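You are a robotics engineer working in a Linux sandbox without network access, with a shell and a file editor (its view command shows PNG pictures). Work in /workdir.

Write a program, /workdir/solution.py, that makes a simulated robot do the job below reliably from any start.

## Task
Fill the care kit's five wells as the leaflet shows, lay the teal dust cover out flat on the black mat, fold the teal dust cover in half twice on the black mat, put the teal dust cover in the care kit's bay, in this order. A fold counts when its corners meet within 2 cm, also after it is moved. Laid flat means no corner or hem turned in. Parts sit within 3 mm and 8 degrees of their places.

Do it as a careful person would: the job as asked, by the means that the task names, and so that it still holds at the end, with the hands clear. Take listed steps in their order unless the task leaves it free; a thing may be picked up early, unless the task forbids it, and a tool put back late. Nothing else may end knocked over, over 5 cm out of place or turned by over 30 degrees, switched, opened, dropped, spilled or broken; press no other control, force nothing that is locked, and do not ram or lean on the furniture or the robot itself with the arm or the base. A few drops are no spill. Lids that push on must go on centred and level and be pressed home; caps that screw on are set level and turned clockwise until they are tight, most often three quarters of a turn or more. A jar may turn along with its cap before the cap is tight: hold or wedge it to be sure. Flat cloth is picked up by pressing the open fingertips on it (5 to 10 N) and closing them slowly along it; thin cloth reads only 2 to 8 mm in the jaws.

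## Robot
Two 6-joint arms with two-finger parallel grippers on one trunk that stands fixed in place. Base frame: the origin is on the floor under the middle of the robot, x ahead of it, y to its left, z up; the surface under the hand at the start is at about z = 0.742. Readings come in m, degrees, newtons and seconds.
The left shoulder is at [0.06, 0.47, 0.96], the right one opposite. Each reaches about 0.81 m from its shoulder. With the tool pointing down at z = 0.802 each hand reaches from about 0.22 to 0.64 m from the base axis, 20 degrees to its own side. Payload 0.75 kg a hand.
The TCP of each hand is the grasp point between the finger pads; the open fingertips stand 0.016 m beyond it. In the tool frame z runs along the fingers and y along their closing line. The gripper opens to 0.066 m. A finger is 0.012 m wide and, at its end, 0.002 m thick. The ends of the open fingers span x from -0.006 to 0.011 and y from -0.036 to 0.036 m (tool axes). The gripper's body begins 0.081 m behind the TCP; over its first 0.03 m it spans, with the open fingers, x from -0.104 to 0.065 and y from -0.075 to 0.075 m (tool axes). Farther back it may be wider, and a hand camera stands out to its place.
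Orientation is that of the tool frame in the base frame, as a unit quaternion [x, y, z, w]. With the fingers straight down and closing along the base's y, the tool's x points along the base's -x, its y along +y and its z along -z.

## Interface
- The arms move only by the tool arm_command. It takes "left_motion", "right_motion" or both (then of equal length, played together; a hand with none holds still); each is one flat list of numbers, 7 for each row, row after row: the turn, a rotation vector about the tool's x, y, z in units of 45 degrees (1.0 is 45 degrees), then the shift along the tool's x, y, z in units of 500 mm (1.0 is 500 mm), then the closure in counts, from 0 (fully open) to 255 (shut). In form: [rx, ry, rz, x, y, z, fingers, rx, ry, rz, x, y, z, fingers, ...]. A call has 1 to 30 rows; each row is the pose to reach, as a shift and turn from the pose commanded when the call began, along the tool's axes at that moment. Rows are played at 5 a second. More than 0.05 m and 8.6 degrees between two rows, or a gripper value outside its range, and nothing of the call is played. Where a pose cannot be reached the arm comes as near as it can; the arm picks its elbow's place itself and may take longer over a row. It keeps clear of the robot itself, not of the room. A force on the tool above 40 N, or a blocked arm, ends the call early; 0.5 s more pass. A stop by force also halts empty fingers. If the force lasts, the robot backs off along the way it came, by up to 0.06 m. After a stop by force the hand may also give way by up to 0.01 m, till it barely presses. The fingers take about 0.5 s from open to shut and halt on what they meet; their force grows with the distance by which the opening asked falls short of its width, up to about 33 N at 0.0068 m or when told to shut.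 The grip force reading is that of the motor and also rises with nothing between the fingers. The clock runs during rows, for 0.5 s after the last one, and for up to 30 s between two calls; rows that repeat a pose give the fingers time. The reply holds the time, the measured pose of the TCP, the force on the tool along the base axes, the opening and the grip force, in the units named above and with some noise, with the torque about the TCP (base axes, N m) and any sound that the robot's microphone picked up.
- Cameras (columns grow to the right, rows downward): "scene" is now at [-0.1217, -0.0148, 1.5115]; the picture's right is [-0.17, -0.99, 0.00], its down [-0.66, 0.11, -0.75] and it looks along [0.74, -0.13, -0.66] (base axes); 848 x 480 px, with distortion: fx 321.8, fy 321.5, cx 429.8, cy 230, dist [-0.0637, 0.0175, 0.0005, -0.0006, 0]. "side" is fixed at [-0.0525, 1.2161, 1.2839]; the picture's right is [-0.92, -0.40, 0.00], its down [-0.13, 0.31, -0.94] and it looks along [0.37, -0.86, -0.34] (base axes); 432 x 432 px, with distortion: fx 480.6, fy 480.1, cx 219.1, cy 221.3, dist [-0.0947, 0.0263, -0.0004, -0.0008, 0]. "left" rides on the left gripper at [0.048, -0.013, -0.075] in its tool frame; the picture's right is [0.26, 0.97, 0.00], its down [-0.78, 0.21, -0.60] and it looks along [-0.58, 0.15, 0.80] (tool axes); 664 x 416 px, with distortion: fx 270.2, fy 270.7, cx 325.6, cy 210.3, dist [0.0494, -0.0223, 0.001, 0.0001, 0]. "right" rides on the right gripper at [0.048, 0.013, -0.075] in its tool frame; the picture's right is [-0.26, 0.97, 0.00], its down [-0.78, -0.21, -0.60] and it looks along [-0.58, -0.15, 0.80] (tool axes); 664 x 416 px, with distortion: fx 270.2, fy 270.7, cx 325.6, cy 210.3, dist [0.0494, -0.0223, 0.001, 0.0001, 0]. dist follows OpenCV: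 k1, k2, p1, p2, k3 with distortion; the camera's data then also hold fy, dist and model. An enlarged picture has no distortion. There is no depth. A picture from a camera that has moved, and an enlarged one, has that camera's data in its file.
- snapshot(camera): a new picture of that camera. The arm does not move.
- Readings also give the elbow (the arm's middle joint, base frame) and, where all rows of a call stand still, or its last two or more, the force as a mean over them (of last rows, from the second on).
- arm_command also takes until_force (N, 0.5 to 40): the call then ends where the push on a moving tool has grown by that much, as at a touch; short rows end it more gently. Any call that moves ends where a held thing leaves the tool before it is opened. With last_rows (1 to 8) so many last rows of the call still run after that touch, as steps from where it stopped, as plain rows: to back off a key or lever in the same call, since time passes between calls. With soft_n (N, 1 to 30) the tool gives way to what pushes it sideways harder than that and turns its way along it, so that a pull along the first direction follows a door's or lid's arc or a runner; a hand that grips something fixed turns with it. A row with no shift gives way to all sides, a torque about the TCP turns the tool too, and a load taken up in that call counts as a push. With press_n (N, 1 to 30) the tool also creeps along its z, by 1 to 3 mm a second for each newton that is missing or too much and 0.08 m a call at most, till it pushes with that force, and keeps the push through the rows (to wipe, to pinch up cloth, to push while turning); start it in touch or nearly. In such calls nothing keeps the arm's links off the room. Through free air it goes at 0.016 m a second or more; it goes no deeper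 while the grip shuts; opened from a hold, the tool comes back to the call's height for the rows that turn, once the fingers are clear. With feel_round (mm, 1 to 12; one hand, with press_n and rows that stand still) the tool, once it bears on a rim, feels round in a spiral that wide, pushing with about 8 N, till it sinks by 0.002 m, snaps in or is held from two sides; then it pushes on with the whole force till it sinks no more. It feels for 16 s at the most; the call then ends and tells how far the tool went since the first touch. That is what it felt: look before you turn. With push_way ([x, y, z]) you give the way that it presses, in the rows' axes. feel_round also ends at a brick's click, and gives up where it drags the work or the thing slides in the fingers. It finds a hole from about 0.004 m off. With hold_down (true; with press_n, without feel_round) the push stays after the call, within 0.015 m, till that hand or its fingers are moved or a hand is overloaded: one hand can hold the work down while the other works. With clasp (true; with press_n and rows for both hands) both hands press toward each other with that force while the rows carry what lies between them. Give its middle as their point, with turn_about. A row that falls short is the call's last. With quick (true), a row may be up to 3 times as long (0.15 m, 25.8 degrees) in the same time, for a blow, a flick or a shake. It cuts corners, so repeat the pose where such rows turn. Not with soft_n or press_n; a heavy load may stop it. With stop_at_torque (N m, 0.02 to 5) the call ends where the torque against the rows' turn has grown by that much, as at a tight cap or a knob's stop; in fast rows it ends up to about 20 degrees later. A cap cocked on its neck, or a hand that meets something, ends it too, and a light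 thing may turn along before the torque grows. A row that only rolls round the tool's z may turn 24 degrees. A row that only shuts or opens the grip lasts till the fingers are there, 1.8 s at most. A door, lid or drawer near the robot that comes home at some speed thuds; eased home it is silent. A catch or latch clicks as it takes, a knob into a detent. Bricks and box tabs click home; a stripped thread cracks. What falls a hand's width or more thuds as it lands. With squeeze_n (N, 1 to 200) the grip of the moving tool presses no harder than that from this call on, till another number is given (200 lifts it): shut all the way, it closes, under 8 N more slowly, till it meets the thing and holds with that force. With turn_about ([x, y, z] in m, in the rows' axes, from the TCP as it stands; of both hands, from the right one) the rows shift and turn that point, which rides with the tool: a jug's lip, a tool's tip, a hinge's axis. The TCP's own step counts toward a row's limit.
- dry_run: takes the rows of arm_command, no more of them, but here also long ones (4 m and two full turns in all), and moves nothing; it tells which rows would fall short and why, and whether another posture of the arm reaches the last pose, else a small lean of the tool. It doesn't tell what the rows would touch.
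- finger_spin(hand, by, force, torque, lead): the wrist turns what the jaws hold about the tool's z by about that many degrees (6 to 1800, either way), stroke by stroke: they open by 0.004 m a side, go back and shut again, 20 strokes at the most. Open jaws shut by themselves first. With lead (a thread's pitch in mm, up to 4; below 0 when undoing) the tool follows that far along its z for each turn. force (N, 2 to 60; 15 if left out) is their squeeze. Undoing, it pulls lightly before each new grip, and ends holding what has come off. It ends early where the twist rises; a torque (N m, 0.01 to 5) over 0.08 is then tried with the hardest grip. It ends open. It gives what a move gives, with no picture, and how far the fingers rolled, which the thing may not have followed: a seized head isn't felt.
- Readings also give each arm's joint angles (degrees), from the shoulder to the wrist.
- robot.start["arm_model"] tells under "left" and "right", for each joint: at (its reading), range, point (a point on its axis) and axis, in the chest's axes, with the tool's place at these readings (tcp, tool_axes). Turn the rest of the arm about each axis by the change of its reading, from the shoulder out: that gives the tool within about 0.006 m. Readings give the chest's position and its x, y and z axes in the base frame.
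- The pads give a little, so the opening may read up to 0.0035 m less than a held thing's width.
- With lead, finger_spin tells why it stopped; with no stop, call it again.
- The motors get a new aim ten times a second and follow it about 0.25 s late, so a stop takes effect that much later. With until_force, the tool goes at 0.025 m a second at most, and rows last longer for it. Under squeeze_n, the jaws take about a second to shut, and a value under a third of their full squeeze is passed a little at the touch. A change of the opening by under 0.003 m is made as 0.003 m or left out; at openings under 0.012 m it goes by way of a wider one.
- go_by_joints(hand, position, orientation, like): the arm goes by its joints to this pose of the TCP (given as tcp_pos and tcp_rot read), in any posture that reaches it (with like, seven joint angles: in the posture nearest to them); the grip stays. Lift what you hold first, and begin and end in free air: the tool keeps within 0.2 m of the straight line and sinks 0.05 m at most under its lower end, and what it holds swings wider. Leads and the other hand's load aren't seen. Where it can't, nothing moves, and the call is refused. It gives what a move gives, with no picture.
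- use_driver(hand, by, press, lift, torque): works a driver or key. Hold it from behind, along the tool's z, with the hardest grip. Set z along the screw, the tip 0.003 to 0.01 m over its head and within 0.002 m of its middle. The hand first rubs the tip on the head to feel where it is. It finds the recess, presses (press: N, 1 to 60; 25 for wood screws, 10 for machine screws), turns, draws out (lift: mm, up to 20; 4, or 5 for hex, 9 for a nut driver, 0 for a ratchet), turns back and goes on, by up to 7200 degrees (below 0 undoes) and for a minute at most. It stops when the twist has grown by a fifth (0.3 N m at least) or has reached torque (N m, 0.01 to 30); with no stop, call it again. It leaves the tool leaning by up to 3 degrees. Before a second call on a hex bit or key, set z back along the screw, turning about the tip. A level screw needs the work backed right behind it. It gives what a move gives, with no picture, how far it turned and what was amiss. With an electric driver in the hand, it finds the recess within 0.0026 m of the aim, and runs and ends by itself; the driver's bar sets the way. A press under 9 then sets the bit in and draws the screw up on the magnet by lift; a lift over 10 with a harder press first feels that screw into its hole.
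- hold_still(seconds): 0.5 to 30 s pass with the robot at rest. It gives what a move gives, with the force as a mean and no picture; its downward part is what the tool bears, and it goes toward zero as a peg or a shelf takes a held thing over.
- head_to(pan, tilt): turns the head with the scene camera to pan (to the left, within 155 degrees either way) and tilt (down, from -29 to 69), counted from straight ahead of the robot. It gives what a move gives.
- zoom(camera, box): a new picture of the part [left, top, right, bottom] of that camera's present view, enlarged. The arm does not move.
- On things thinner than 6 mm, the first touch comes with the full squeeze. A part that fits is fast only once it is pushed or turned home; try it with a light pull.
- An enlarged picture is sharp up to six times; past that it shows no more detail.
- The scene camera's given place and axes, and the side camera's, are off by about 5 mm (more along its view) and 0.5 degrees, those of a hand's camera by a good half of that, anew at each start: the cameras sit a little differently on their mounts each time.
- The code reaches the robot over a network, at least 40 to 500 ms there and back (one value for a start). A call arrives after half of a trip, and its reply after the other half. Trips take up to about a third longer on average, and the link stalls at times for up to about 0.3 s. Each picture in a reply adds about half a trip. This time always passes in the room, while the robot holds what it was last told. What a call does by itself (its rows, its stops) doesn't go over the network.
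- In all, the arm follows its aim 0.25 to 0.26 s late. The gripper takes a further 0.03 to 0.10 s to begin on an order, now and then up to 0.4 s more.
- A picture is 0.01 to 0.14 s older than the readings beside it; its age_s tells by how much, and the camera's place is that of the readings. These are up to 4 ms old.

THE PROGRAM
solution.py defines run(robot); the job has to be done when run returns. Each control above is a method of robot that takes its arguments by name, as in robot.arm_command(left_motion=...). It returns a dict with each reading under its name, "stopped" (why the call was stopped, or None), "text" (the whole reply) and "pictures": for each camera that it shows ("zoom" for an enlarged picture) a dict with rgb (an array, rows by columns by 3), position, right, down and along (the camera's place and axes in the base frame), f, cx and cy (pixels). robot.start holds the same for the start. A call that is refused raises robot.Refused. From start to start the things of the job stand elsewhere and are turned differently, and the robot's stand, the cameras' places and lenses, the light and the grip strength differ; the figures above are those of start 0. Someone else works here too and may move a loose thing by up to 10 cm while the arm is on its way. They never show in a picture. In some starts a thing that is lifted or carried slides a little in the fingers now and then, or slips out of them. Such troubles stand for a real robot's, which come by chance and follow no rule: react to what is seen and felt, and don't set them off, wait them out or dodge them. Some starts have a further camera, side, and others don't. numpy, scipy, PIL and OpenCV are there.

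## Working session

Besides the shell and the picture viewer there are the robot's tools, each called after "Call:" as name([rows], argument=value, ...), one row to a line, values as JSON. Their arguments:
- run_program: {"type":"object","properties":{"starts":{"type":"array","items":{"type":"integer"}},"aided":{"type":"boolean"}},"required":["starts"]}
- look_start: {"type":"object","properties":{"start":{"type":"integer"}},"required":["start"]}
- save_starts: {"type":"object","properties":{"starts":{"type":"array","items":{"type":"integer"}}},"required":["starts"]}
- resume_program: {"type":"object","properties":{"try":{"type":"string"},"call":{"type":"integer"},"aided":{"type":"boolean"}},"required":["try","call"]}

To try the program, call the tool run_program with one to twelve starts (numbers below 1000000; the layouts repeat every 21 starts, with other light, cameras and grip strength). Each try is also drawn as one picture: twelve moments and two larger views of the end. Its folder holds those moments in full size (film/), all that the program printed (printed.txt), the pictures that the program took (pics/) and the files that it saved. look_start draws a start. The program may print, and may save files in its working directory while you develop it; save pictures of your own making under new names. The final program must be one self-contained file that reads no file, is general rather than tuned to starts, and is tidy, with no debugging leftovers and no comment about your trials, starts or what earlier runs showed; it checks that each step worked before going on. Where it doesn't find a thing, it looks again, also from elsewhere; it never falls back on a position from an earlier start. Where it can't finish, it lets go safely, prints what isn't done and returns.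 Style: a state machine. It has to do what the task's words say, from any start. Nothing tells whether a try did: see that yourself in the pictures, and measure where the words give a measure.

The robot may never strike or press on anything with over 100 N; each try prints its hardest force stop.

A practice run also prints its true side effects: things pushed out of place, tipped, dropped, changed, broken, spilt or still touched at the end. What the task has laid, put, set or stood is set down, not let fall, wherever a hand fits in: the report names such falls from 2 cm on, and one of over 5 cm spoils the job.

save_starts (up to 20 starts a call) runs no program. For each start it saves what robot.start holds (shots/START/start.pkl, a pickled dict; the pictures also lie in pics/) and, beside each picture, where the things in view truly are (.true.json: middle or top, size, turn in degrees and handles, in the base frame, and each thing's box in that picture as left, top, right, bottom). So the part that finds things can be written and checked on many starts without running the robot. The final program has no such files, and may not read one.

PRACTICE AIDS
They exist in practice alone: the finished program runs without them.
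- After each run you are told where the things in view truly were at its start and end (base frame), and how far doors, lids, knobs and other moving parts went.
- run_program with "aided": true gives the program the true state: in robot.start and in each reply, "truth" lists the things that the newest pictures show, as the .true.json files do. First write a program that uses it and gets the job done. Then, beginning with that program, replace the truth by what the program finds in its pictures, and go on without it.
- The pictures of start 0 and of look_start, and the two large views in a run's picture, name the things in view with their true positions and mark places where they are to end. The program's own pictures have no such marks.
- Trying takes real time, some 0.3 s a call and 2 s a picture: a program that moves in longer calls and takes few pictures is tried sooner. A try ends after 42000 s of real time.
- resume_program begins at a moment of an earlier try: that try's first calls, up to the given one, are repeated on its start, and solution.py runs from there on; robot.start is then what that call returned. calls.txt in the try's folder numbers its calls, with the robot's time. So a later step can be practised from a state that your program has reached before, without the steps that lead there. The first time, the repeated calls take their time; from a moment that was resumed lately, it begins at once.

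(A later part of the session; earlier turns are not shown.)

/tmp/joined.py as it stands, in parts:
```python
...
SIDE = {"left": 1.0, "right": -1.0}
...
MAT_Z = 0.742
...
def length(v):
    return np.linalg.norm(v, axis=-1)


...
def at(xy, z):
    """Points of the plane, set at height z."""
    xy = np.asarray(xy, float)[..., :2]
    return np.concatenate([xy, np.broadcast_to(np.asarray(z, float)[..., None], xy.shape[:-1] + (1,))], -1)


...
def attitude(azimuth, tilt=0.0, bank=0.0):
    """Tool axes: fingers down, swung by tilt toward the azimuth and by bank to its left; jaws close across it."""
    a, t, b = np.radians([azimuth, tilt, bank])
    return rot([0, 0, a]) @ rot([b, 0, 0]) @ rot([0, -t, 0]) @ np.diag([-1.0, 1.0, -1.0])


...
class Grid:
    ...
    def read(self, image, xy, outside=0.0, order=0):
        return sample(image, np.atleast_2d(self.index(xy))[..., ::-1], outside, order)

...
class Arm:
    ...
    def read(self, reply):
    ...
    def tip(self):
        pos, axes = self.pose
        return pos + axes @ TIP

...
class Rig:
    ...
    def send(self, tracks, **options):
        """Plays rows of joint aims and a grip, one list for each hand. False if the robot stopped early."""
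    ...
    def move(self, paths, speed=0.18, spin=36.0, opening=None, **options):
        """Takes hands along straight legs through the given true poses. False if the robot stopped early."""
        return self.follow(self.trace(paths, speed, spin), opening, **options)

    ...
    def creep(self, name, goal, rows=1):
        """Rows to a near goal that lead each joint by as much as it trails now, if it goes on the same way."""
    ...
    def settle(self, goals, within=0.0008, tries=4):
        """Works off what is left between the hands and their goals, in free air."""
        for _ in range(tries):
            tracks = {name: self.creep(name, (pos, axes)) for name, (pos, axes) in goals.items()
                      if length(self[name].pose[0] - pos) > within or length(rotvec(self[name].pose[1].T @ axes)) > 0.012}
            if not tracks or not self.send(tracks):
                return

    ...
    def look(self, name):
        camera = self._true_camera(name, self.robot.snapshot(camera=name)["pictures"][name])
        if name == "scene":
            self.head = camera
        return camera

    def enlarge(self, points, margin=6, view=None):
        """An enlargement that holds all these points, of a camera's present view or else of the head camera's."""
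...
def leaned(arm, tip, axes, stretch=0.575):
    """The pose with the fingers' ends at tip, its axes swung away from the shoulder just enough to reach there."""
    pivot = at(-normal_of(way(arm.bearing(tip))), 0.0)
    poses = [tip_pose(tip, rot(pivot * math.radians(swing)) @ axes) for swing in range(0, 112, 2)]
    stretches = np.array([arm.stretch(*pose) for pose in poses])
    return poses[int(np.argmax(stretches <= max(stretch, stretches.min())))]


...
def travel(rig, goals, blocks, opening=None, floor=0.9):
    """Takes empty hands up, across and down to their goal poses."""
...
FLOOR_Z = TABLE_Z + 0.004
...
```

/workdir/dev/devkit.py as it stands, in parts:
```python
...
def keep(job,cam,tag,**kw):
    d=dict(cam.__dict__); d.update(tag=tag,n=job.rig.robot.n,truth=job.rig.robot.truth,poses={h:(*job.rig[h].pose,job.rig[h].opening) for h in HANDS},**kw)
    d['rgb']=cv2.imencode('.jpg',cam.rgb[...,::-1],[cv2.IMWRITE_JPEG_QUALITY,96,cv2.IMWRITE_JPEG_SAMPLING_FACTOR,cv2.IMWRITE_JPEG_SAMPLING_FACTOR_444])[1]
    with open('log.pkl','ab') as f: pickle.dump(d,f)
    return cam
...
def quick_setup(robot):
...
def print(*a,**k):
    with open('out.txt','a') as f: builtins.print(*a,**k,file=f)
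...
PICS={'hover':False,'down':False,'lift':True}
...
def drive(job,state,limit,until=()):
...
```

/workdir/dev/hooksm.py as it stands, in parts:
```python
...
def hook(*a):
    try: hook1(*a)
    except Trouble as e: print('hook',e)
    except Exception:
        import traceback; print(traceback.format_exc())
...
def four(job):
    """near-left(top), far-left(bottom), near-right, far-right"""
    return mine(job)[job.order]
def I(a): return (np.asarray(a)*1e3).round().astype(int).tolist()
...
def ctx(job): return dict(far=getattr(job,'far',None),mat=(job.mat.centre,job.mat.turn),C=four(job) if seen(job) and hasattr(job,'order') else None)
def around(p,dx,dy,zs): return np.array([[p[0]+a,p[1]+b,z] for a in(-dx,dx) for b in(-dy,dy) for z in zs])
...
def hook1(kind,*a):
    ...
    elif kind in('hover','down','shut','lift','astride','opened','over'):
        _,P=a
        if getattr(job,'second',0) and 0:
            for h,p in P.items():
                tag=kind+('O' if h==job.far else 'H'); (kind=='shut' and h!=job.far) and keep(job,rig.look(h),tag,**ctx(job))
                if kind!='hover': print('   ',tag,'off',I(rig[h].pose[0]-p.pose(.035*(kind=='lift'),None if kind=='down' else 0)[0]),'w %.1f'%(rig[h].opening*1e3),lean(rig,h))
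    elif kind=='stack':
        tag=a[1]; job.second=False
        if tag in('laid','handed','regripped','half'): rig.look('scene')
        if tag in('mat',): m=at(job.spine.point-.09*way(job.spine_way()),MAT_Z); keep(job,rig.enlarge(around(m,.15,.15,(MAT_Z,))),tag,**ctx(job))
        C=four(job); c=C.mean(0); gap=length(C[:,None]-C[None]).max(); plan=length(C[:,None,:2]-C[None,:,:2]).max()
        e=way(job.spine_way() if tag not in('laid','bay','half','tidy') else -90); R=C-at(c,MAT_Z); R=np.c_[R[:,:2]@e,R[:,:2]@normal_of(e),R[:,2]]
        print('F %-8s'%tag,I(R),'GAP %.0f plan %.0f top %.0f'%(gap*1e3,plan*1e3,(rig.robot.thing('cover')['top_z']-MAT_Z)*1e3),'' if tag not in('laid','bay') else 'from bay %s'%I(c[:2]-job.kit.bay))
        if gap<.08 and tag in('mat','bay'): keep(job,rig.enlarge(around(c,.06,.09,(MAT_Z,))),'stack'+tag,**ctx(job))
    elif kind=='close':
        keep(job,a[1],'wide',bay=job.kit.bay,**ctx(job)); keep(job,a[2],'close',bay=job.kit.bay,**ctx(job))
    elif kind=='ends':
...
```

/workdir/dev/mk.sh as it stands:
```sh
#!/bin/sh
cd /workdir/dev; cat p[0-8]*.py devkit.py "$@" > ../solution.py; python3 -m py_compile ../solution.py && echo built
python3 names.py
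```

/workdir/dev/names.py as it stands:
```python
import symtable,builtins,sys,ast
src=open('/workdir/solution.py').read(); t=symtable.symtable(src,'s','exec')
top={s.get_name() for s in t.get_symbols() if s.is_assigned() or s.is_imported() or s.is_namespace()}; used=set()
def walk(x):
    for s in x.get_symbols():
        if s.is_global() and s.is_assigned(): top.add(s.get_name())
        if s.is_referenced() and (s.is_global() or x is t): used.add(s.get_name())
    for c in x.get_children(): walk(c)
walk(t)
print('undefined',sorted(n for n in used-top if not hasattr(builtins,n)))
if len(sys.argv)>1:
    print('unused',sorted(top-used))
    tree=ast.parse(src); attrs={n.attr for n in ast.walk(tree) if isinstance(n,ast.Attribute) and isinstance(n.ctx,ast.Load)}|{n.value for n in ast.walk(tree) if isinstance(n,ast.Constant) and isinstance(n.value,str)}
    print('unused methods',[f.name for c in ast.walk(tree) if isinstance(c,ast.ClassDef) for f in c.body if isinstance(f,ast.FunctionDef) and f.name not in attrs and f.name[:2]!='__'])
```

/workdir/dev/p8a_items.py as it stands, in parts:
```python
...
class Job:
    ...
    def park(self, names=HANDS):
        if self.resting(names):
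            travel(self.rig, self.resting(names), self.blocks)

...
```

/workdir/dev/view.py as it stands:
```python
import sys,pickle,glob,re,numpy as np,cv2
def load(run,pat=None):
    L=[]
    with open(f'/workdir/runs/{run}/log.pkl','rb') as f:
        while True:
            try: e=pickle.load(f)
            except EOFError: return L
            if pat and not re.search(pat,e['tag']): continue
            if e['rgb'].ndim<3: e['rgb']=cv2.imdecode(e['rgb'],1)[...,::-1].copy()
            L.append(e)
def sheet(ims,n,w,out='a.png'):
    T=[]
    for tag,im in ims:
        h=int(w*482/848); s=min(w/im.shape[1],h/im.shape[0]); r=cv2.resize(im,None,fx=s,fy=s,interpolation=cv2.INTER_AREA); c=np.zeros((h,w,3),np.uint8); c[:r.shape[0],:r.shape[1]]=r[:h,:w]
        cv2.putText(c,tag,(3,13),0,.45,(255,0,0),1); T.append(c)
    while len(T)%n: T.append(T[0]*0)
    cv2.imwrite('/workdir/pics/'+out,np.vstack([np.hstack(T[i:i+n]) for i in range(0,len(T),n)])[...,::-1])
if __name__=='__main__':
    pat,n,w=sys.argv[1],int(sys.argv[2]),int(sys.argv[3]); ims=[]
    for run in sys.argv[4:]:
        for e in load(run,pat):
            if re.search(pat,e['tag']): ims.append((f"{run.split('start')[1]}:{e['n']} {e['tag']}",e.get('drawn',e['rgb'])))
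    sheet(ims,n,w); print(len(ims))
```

```bash
cd /workdir/runs; for s in 0 1 3 4 5 6 7 8 9 10 13 15; do echo "--- $s"; grep -h "^F \(mat\|bay\|tidy\|nudge\|end\|CYCLE\)\|TROUBLE\|SLIP\|Error" 123_start$s/out.txt | cut -c1-150; done
```

```text
--- 0
F CYCLE
F end -1 [6, 5]
F end 1 [6, 6]
F mat      [[-1, -3, 20], [-4, -6, 18], [1, -1, 1], [4, 10, 2]] GAP 24 plan 18 top 22 
F bay      [[6, -2, 13], [-2, -5, 10], [-1, 3, 3], [-3, 4, 4]] GAP 14 plan 11 top 36 from bay [-105, 65]
F nudge [1, 8]
F tidy     [[6, -3, 11], [-2, -5, 8], [0, 3, 3], [-3, 4, 4]] GAP 14 plan 12 top 33 
F nudge [3, 8]
F tidy     [[6, -3, 12], [-3, -5, 8], [0, 3, 3], [-3, 4, 4]] GAP 14 plan 12 top 27 
F nudge [3, 8]
F tidy     [[6, -4, 11], [-3, -4, 7], [0, 3, 3], [-3, 5, 4]] GAP 15 plan 13 top 25 
--- 1
F CYCLE
F end -1 [6, 8]
F end 1 [9, 7]
F mat      [[0, 1, 7], [-2, -2, 3], [3, -1, 1], [-1, 2, 2]] GAP 7 plan 5 top 24 
F bay      [[7, 0, 10], [-3, -1, 5], [1, 0, 3], [-4, 2, 4]] GAP 12 plan 10 top 32 from bay [-106, 71]
F nudge [0, 8]
F tidy     [[6, 0, 10], [-4, -1, 5], [0, 0, 3], [-3, 2, 4]] GAP 11 plan 10 top 27 
F nudge [0, 8]
F tidy     [[6, 0, 10], [-4, -1, 5], [0, 0, 3], [-3, 1, 4]] GAP 11 plan 10 top 23 
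F nudge [1, 8]
F tidy     [[6, -1, 10], [-3, -1, 5], [1, -1, 3], [-3, 2, 4]] GAP 10 plan 9 top 23 
--- 3
F CYCLE
F end -1 [5, 4]
F end 1 [6, 4]
F mat      [[9, 3, 1], [-2, 1, 1], [-2, 0, 6], [-5, -4, 4]] GAP 16 plan 16 top 20 
F bay      [[-2, 3, 3], [-8, 0, 8], [19, 11, 9], [-9, -13, 10]] GAP 38 plan 38 top 21 from bay [65, 103]
F nudge [-17, 25]
F tidy     [[0, 9, 3], [1, 1, 12], [7, 8, 25], [-7, -17, 41]] GAP 46 plan 28 top 43 
F nudge [-12, 10]
F tidy     [[0, 12, 4], [0, 3, 23], [4, 5, 35], [-3, -19, 52]] GAP 57 plan 31 top 52 
F nudge [-9, 5]
F tidy     [[-4, 11, 4], [-3, 3, 27], [6, 6, 40], [1, -19, 55]] GAP 59 plan 30 top 55 
--- 4
F CYCLE
F end -1 [8, 8]
F end 1 [10, 5]
F mat      [[6, -2, 1], [-5, -2, 5], [2, 0, 7], [-3, 5, 6]] GAP 12 plan 11 top 23 
F bay      [[-3, -1, 3], [-7, -3, 9], [15, 5, 9], [-6, 0, 11]] GAP 23 plan 23 top 24 from bay [46, 102]
F nudge [-7, 19]
F tidy     [[-2, 4, 3], [-2, -7, 24], [7, 6, 13], [-2, -2, 29]] GAP 27 plan 16 top 29 
F nudge [-7, 9]
F tidy     [[-1, 2, 16], [-1, -6, 30], [4, 8, 21], [-2, -4, 37]] GAP 22 plan 15 top 37 
F nudge [-10, 6]
F tidy     [[-1, 3, 17], [-1, -6, 32], [3, 7, 23], [-2, -3, 38]] GAP 22 plan 14 top 38 
--- 5
F CYCLE
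F end -1 [6, 4]
F end 1 [6, 8]
F mat      [[7, -4, 1], [-6, -4, 3], [3, 3, 6], [-4, 5, 3]] GAP 15 plan 14 top 23 
F bay      [[-1, 0, 3], [-7, -3, 8], [15, 5, 10], [-8, -1, 9]] GAP 24 plan 24 top 30 from bay [44, 99]
F nudge [-7, 19]
F tidy     [[-4, 3, 3], [-4, -10, 19], [11, 6, 22], [-4, 0, 21]] GAP 24 plan 21 top 22 
F nudge [-9, 15]
F tidy     [[3, 8, 3], [-1, -15, 33], [3, 6, 35], [-6, 2, 38]] GAP 38 plan 24 top 41 
F nudge [-10, 4]
F tidy     [[1, 8, 4], [-1, -16, 35], [5, 7, 37], [-4, 1, 41]] GAP 39 plan 23 top 43 
--- 6
F CYCLE
F end -1 [0, 0]
F end 1 [14, 15]
TROUBLE a pinch has missed a layer
F CYCLE
F end -1 [6, 4]
F end 1 [7, 5]
F mat      [[1, 0, 15], [-3, -2, 3], [2, 1, 1], [0, 2, 3]] GAP 14 plan 6 top 22 
F bay      [[20, -8, 10], [-4, -1, 5], [-7, 6, 6], [-8, 4, 7]] GAP 31 plan 30 top 45 from bay [-115, 62]
F nudge [11, 26]
F tidy     [[18, -11, 10], [-5, 0, 4], [-6, 7, 5], [-8, 5, 6]] GAP 31 plan 31 top 26 
F nudge [15, 24]
F tidy     [[13, -10, 27], [-2, -1, 11], [-5, 6, 5], [-5, 5, 7]] GAP 33 plan 24 top 32 
F nudge [13, 16]
F tidy     [[5, -11, 35], [-3, -1, 15], [-1, 6, 5], [-2, 5, 10]] GAP 35 plan 18 top 37 
--- 7
F CYCLE
F end -1 [5, 4]
F end 1 [8, 6]
F mat      [[4, -1, 1], [-1, -2, 2], [0, -1, 5], [-2, 4, 2]] GAP 8 plan 8 top 14 
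F bay      [[0, 2, 3], [-3, -1, 5], [10, 0, 9], [-6, 0, 6]] GAP 16 plan 16 top 28 from bay [54, 99]
F nudge [1, 13]
F tidy     [[-2, 2, 3], [-3, -1, 4], [7, -1, 14], [-3, 0, 6]] GAP 15 plan 10 top 22 
F nudge [2, 9]
F tidy     [[-1, 3, 3], [-1, 0, 8], [3, -3, 28], [-1, 0, 11]] GAP 26 plan 7 top 28 
F nudge [5, 4]
F tidy     [[0, 1, 3], [-1, 0, 7], [2, 0, 26], [-1, 0, 10]] GAP 23 plan 2 top 26 
--- 8
F CYCLE
F end -1 [4, 0]
F end 1 [15, 15]
F mat      [[4, -4, 4], [-5, -7, 2], [3, 5, 1], [-2, 6, 2]] GAP 15 plan 15 top 22 
F bay      [[12, -3, 6], [-4, -7, 6], [-2, 6, 3], [-6, 5, 5]] GAP 19 plan 19 top 31 from bay [-101, 74]
F nudge [2, 15]
F tidy     [[11, -4, 6], [-5, -6, 6], [-2, 5, 3], [-5, 5, 5]] GAP 18 plan 18 top 26 
F nudge [3, 15]
F tidy     [[11, -6, 6], [-5, -6, 5], [-1, 6, 3], [-4, 5, 5]] GAP 19 plan 19 top 34 
F nudge [6, 14]
F tidy     [[5, -6, 14], [-1, -4, 16], [-2, 4, 3], [-2, 5, 5]] GAP 17 plan 13 top 36 
F CYCLE
--- 9
F CYCLE
F end -1 [12, 7]
F end 1 [5, 0]
F mat      [[3, 1, 13], [-4, 2, 8], [4, -4, 1], [-3, 1, 4]] GAP 13 plan 9 top 19 
F bay      [[12, 0, 16], [-5, 1, 11], [-1, -1, 4], [-5, 1, 6]] GAP 20 plan 17 top 33 from bay [-97, 81]
F nudge [0, 15]
F tidy     [[11, -2, 16], [-5, 2, 10], [-2, -1, 4], [-5, 1, 6]] GAP 19 plan 16 top 24 
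F nudge [2, 15]
F tidy     [[8, -1, 18], [-3, 1, 10], [-2, -1, 3], [-3, 0, 6]] GAP 18 plan 11 top 24 
F nudge [2, 11]
F tidy     [[3, 0, 22], [0, 2, 24], [-1, -4, 3], [-1, 1, 17]] GAP 22 plan 6 top 24 
--- 10
F CYCLE
F end -1 [6, 6]
F end 1 [8, 9]
F mat      [[4, -1, 1], [-3, -2, 1], [2, -1, 9], [-3, 3, 1]] GAP 10 plan 8 top 14 
F bay      [[-4, 1, 3], [-7, -1, 4], [19, 3, 11], [-7, -2, 6]] GAP 27 plan 26 top 34 from bay [53, 100]
F nudge [-4, 24]
F tidy     [[-5, 1, 9], [-5, 1, 11], [14, -1, 30], [-5, 0, 13]] GAP 28 plan 19 top 30 
F nudge [1, 19]
F tidy     [[-6, -6, 26], [-3, 2, 23], [14, 1, 39], [-6, 2, 30]] GAP 25 plan 21 top 43 
F nudge [-3, 19]
F tidy     [[-17, -7, 44], [-17, 0, 49], [11, 5, 10], [23, 2, 19]] GAP 51 plan 42 top 49 
--- 13
F CYCLE
F end -1 [15, 14]
F end 1 [4, 0]
TROUBLE a pinch has missed a layer
F CYCLE
F end -1 [7, 4]
F end 1 [8, 6]
F mat      [[9, -7, 12], [-5, -8, 4], [0, 4, 1], [-4, 11, 1]] GAP 25 plan 22 top 25 
F bay      [[18, -7, 13], [-2, -8, 7], [-7, 5, 3], [-9, 9, 4]] GAP 32 plan 31 top 46 from bay [-96, 56]
F nudge [7, 23]
F tidy     [[17, -9, 13], [-3, -8, 7], [-6, 6, 3], [-8, 10, 4]] GAP 33 plan 31 top 27 
F nudge [10, 23]
F tidy     [[15, -10, 17], [-5, -7, 6], [-4, 6, 3], [-6, 10, 4]] GAP 32 plan 29 top 28 
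F nudge [11, 20]
F tidy     [[3, -8, 32], [-4, -6, 13], [1, 6, 3], [-1, 9, 7]] GAP 32 plan 17 top 32 
--- 15
F CYCLE
F end -1 [7, 6]
F end 1 [5, 5]
F mat      [[2, 0, 11], [-3, -2, 3], [2, 0, 1], [-1, 2, 2]] GAP 10 plan 5 top 16 
F bay      [[7, 0, 12], [-4, -2, 7], [0, 0, 3], [-3, 3, 5]] GAP 13 plan 11 top 37 from bay [-94, 78]
F nudge [0, 9]
F tidy     [[8, -1, 12], [-4, -2, 7], [0, 0, 3], [-3, 3, 5]] GAP 14 plan 12 top 31 
F nudge [1, 10]
F tidy     [[7, -1, 11], [-5, -2, 6], [0, 0, 3], [-3, 3, 5]] GAP 13 plan 12 top 23 
F nudge [2, 10]
F tidy     [[7, -3, 10], [-5, -1, 6], [0, 0, 3], [-3, 3, 4]] GAP 13 plan 12 top 28 
```

```bash
cd /workdir/runs; cat > /workdir/dev/t7.py <<'E'
import re,sys,glob,numpy as np
for d in sorted(glob.glob('/workdir/runs/%s_start*'%sys.argv[1]),key=lambda s:int(s.split('start')[1])):
    s=int(d.split('start')[1]); k=0 if s in(0,1,6,8,9,13,15,17,19) else 2; row=[]
    for l in open(d+'/out.txt'):
        m=re.match(r'F (\w+) +(\[\[.*\]\]) GAP (\d+) plan (\d+) top (\d+)',l)
        if m:
            R=np.array(eval(m[2])); t=R[k,0]-np.delete(R[:,0],k).mean(); b=R[2-k,0]-R[[1,3],0].mean()
            row.append('%s %+3.0f/%+3.0f(%s)'%(m[1][:4],t,b,m[5]))
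            if m[1]=='bay': print('%2d'%s,' '.join(row)); 
            if m[1] in('bay','tidy'): row=[]
        m=re.match(r'F spine +w (\S+)',l)
        if m: row.append('w'+m[1])
E
python3 /workdir/dev/t7.py 123; python3 /workdir/dev/t7.py 122
```

```text
 0 drap  -3/ +2(29) w4.2 hand  -1/ +1(35) mat  -1/ +1(22) w11.3 regr  +4/ +0(21) half  +9/ +0(112) laid  +9/ +2(55) bay  +8/ +2(36)
 1 drap  -1/ +6(29) w3.4 hand  +0/ +4(37) mat  +0/ +4(24) w9.8 regr  +5/ +4(21) half  +3/ +2(112) laid  +9/ +3(55) bay  +9/ +4(32)
 3 drap  -3/+12(31) w5.1 hand  -3/+12(37) mat  -3/+12(20) w10.3 regr  +5/+12(20) half +23/ +7(95) laid +26/ +7(38) bay +25/ +6(21)
 4 drap  -0/ +8(31) w3.5 hand  +2/+10(41) mat  +3/+10(23) w3.8 regr +12/ +9(36) half +18/ +6(121) laid +21/ +4(65) bay +20/ +4(24)
 5 drap  +2/+11(28) w4.6 hand  +4/+12(38) mat  +4/+12(23) w11.2 regr  +9/+11(19) half +15/ +7(110) laid +20/ +6(53) bay +20/ +6(30)
 6 drap  -4/ +8(28) w3.5 hand  +1/ +4(37) mat  +1/ +4(22) w8.2 regr +16/ +4(27) half +25/ +0(112) laid +26/ -0(54) bay +26/ -1(45)
 7 drap  -4/ +6(28) w4.3 hand  -0/ +6(38) mat  -0/ +6(14) w9.0 regr  +4/ +6(22) half +13/ +4(110) laid +14/ +5(50) bay +13/ +4(28)
 8 drap  +5/ +8(31) w4.3 hand  +6/ +6(37) mat  +5/ +6(22) w10.9 regr +10/ +6(20) half +11/ +1(112) laid +16/ +2(54) bay +16/ +3(31)
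 9 drap  +1/ +8(29) w5.0 hand  +4/ +8(39) mat  +4/ +8(19) w4.7 regr  +9/ +8(27) half  +8/ +3(98) laid +16/ +4(45) bay +16/ +4(33)
10 drap  +0/ +8(29) w4.1 hand  +3/ +7(34) mat  +3/ +7(14) w10.2 regr +10/ +6(22) half +15/ +4(99) laid +25/ +3(45) bay +25/ +3(34)
13 drap  +3/ +6(30) w3.1 hand +12/ +6(44) mat +12/ +4(25) w3.9 regr +16/ +4(33) half +24/ -2(118) laid +24/ -2(58) bay +24/ -2(46)
15 drap  +0/ +6(29) w3.9 hand  +1/ +5(35) mat  +3/ +4(16) w10.4 regr  +6/ +5(20) half  +7/ +2(111) laid  +9/ +4(51) bay  +9/ +4(37)
 0 drap +27/ -6(29) w2.7 hand +44/ -9(32) mat +43/ -8(30) w2.7 regr +43/ -8(32) half +41/ -6(104) laid +44/-11(46) bay +42/ -8(32)
 3 drap  +3/ +7(31) w3.9 hand  +4/ +8(42) mat  +4/ +8(17) w8.7 regr  +5/ +8(30) half  +7/ -2(124) laid +16/ -6(69) bay +16/ -6(33)
 6 drap  -3/ +9(28) w4.2 hand  +1/ +6(36) mat  +1/ +6(24) w3.0 regr +12/ +6(32) half +16/ +0(111) laid +15/ +1(52) bay +13/ +2(41)
 9 drap  +0/ +8(28) w4.0 hand  +1/ +5(39) mat  +1/ +6(20) w10.4 regr  +5/ +5(20) half  +7/ +2(115) laid  +7/ +4(58) bay  +8/ +4(36)
10 drap  -4/ +6(28) w4.1 hand  +0/ +6(39) mat  +0/ +6(17) w7.1 regr  +0/ +6(26) half +17/ +4(107) laid +25/ +2(54) bay +24/ +2(33)
13 drap  -1/ +4(28) w4.4 hand  +1/ +4(37) mat  +0/ +3(17) w10.7 regr  +8/ +3(22) half  +8/ +2(98) laid +18/ +2(45) bay +17/ +2(27)
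15 drap  +1/+10(30) w6.0 hand  +3/ +8(35) mat  +2/ +8(19) w9.6 regr  +9/ +8(23) half +11/ +6(108) laid +16/ +7(50) bay +15/ +7(39)
16 drap  -4/+12(28) w3.0 hand  -3/+11(32) mat  -3/+11(19) w10.8 regr  +4/+10(22) half +16/ +6(94) laid +20/ +6(40) bay +18/ +5(25)
17 drap  +4/ -8(23) w3.9 hand +23/ -9(28) mat +25/ -8(23) w4.2 regr +47/ -9(33) half +53/-14(119) laid +61/-18(61) bay +60/-18(45)
18 drap  -7/ -2(27) w8.4 hand  +1/ -7(33) mat  +1/ -7(22) w2.8 regr +20/ -7(33) half +18/-10(98) laid +28/ -8(41) bay +26/ -8(23)
```

```bash
cd /workdir/dev; python3 view.py '^(mat|bay)$' 4 450 123_start1 123_start3 123_start6 123_start7 123_start10 123_start15
```

```text
18
```

View /workdir/pics/a.png

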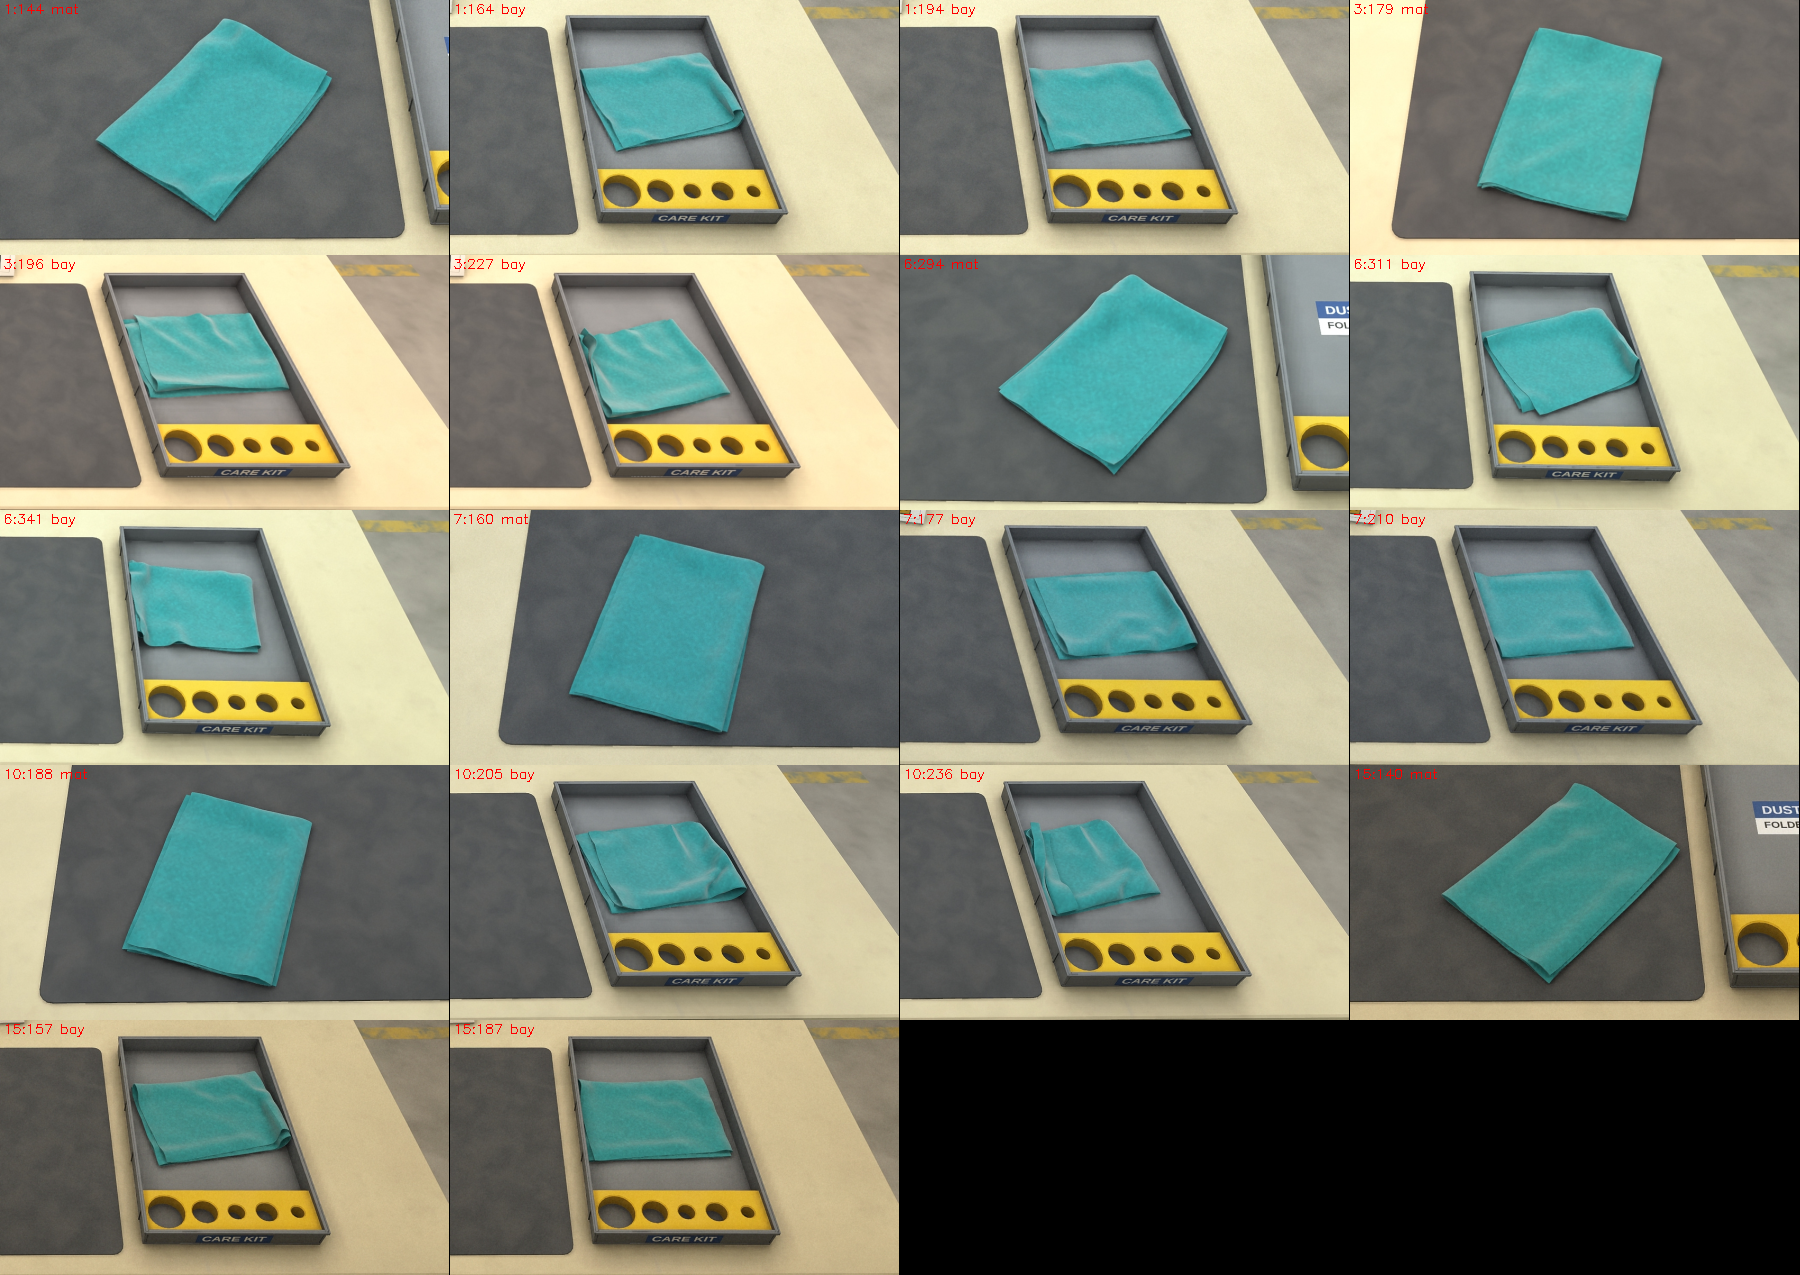

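```bash
cd /workdir
grep -H "STATE stow" runs/123_start{3,10,6,4,5,1}/out.txt; cd dev; cat > exp61.py <<'E'
def light(job,h,run=.025):
    rig=job.rig; arm=rig['right']; k=0 if job.far=='left' else 2; C=four(job); side=np.array([-SIDE[job.far],0.])
    a=C[k,:2]-[0,.028+run]-.035*side; b=a+[0,run]; P=lambda p,z: leaned(arm,at(p,FLOOR_Z+z),attitude(-90),.58)
    travel(rig,{'right':P(a,.035)},job.blocks,0.0,.8) if length(arm.tip[:2]-a)>.06 else rig.move({'right':[P(a,.035)]},.08)
    rig.move({'right':[P(a,h+.002)]},.04); rig.settle({'right':P(a,h)},.0004,3); z=[arm.tip[2]]
    for s in(.5,1): rig.send({'right':rig.creep('right',P(a+s*(b-a),h),3)}); z.append(arm.tip[2])
    rig.move({'right':[P(b,.035)]},.06); rig.look('right'); D=four(job)
    print('F light h',I(h),'z',np.round((np.array(z)-FLOOR_Z)*1e3,1),'moved y',I((D-C)[:,1]),'x',I((D-C)[:,0])); hook('stack',job,'tidy')
    return (D-C)[:,1]
def tidy(job):
    k=0 if job.far=='left' else 2
    for h in(.013,.011,.0095,.008,.0065,.005):
        d=light(job,h)
        if np.delete(d,k).mean()>.006: break
    job.park(); hook('bay',job)
Job.tidy=tidy
def run(robot):
    global JOB,INTO_BAY
    spy,job,rig=quick_setup(robot); JOB=job; PICS.clear()
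    INTO_BAY=(-0.096,-0.09,-0.07,-0.03,0.17,0.3),(0.016,0.05,0.085,0.125,0.125,0.06)
    drive(job,'stow',1e9,('inspect','unfold','leave_cloth'))
E
python3 - <<'E'
s=open('/workdir/dev/hooksm.py').read()
s=s.replace("if tag in('laid','handed','regripped','half'): rig.look('scene')","if tag in('laid','handed','regripped'): rig.look('scene')\n        if tag=='half': keep(job,rig.enlarge(around(rig['right'].tip+[0,.08,0],.14,.16,(MAT_Z,.87))),tag,**ctx(job))")
open('/workdir/dev/hooksm.py','w').write(s)
E
./mk.sh hooksm.py exp61.py
```

```text
runs/123_start3/out.txt:== STATE stow 177 t 425
runs/123_start10/out.txt:== STATE stow 186 t 455
runs/123_start6/out.txt:== STATE stow 292 t 698
runs/123_start4/out.txt:== STATE stow 143 t 368
runs/123_start5/out.txt:== STATE stow 174 t 394
runs/123_start1/out.txt:== STATE stow 142 t 338
built
undefined []
```

Call:
resume_program(try="123_start3", call=177, aided=true)

```text
start 3: the program ran to its end; ended at 529 s after 75 calls; force stops 0; side effects: none; picture: runs/124_start3/film.png
truly, at the start (base frame, m): small grease tub middle [0.44, 0.466, 0.764], turned 74.0 degrees; oil dropper bottle middle [0.327, 0.223, 0.789], turned 61.0 degrees; spare tap tube middle [0.359, 0.294, 0.784], turned -77.0 degrees; push grease gun middle [0.532, 0.251, 0.789], turned 36.0 degrees; fuse vial middle [0.407, 0.275, 0.768], turned -98.0 degrees; teal dust cover middle [0.46, -0.152, 0.767], its own corners [[0.502, -0.112, 0.743], [0.579, -0.156, 0.743], [0.43, -0.1, 0.767], [0.304, -0.143, 0.743]], 20% lying open; black mat top [0.48, -0.08, 0.742], turned -90.0 degrees; care kit's bay top [0.515, -0.475, 0.744], turned -90.0 degrees
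truly, at the end (base frame, m): small grease tub middle [0.44, 0.466, 0.764], turned 74.0 degrees; oil dropper bottle middle [0.336, 0.434, 0.757], turned -5.0 degrees; spare tap tube middle [0.403, 0.438, 0.751], turned -163.0 degrees; push grease gun middle [0.541, 0.415, 0.754], turned -11.0 degrees; fuse vial middle [0.409, 0.337, 0.748], turned -1.0 degrees; teal dust cover middle [0.512, -0.496, 0.75], its own corners [[0.58, -0.385, 0.746], [0.581, -0.392, 0.745], [0.593, -0.406, 0.751], [0.57, -0.384, 0.75]], 24% lying open; black mat top [0.48, -0.08, 0.742], turned -90.0 degrees; care kit's bay top [0.516, -0.478, 0.744], turned -90.0 degrees; care kit case middle [0.483, -0.478, 0.757], turned -90.0 degrees
```

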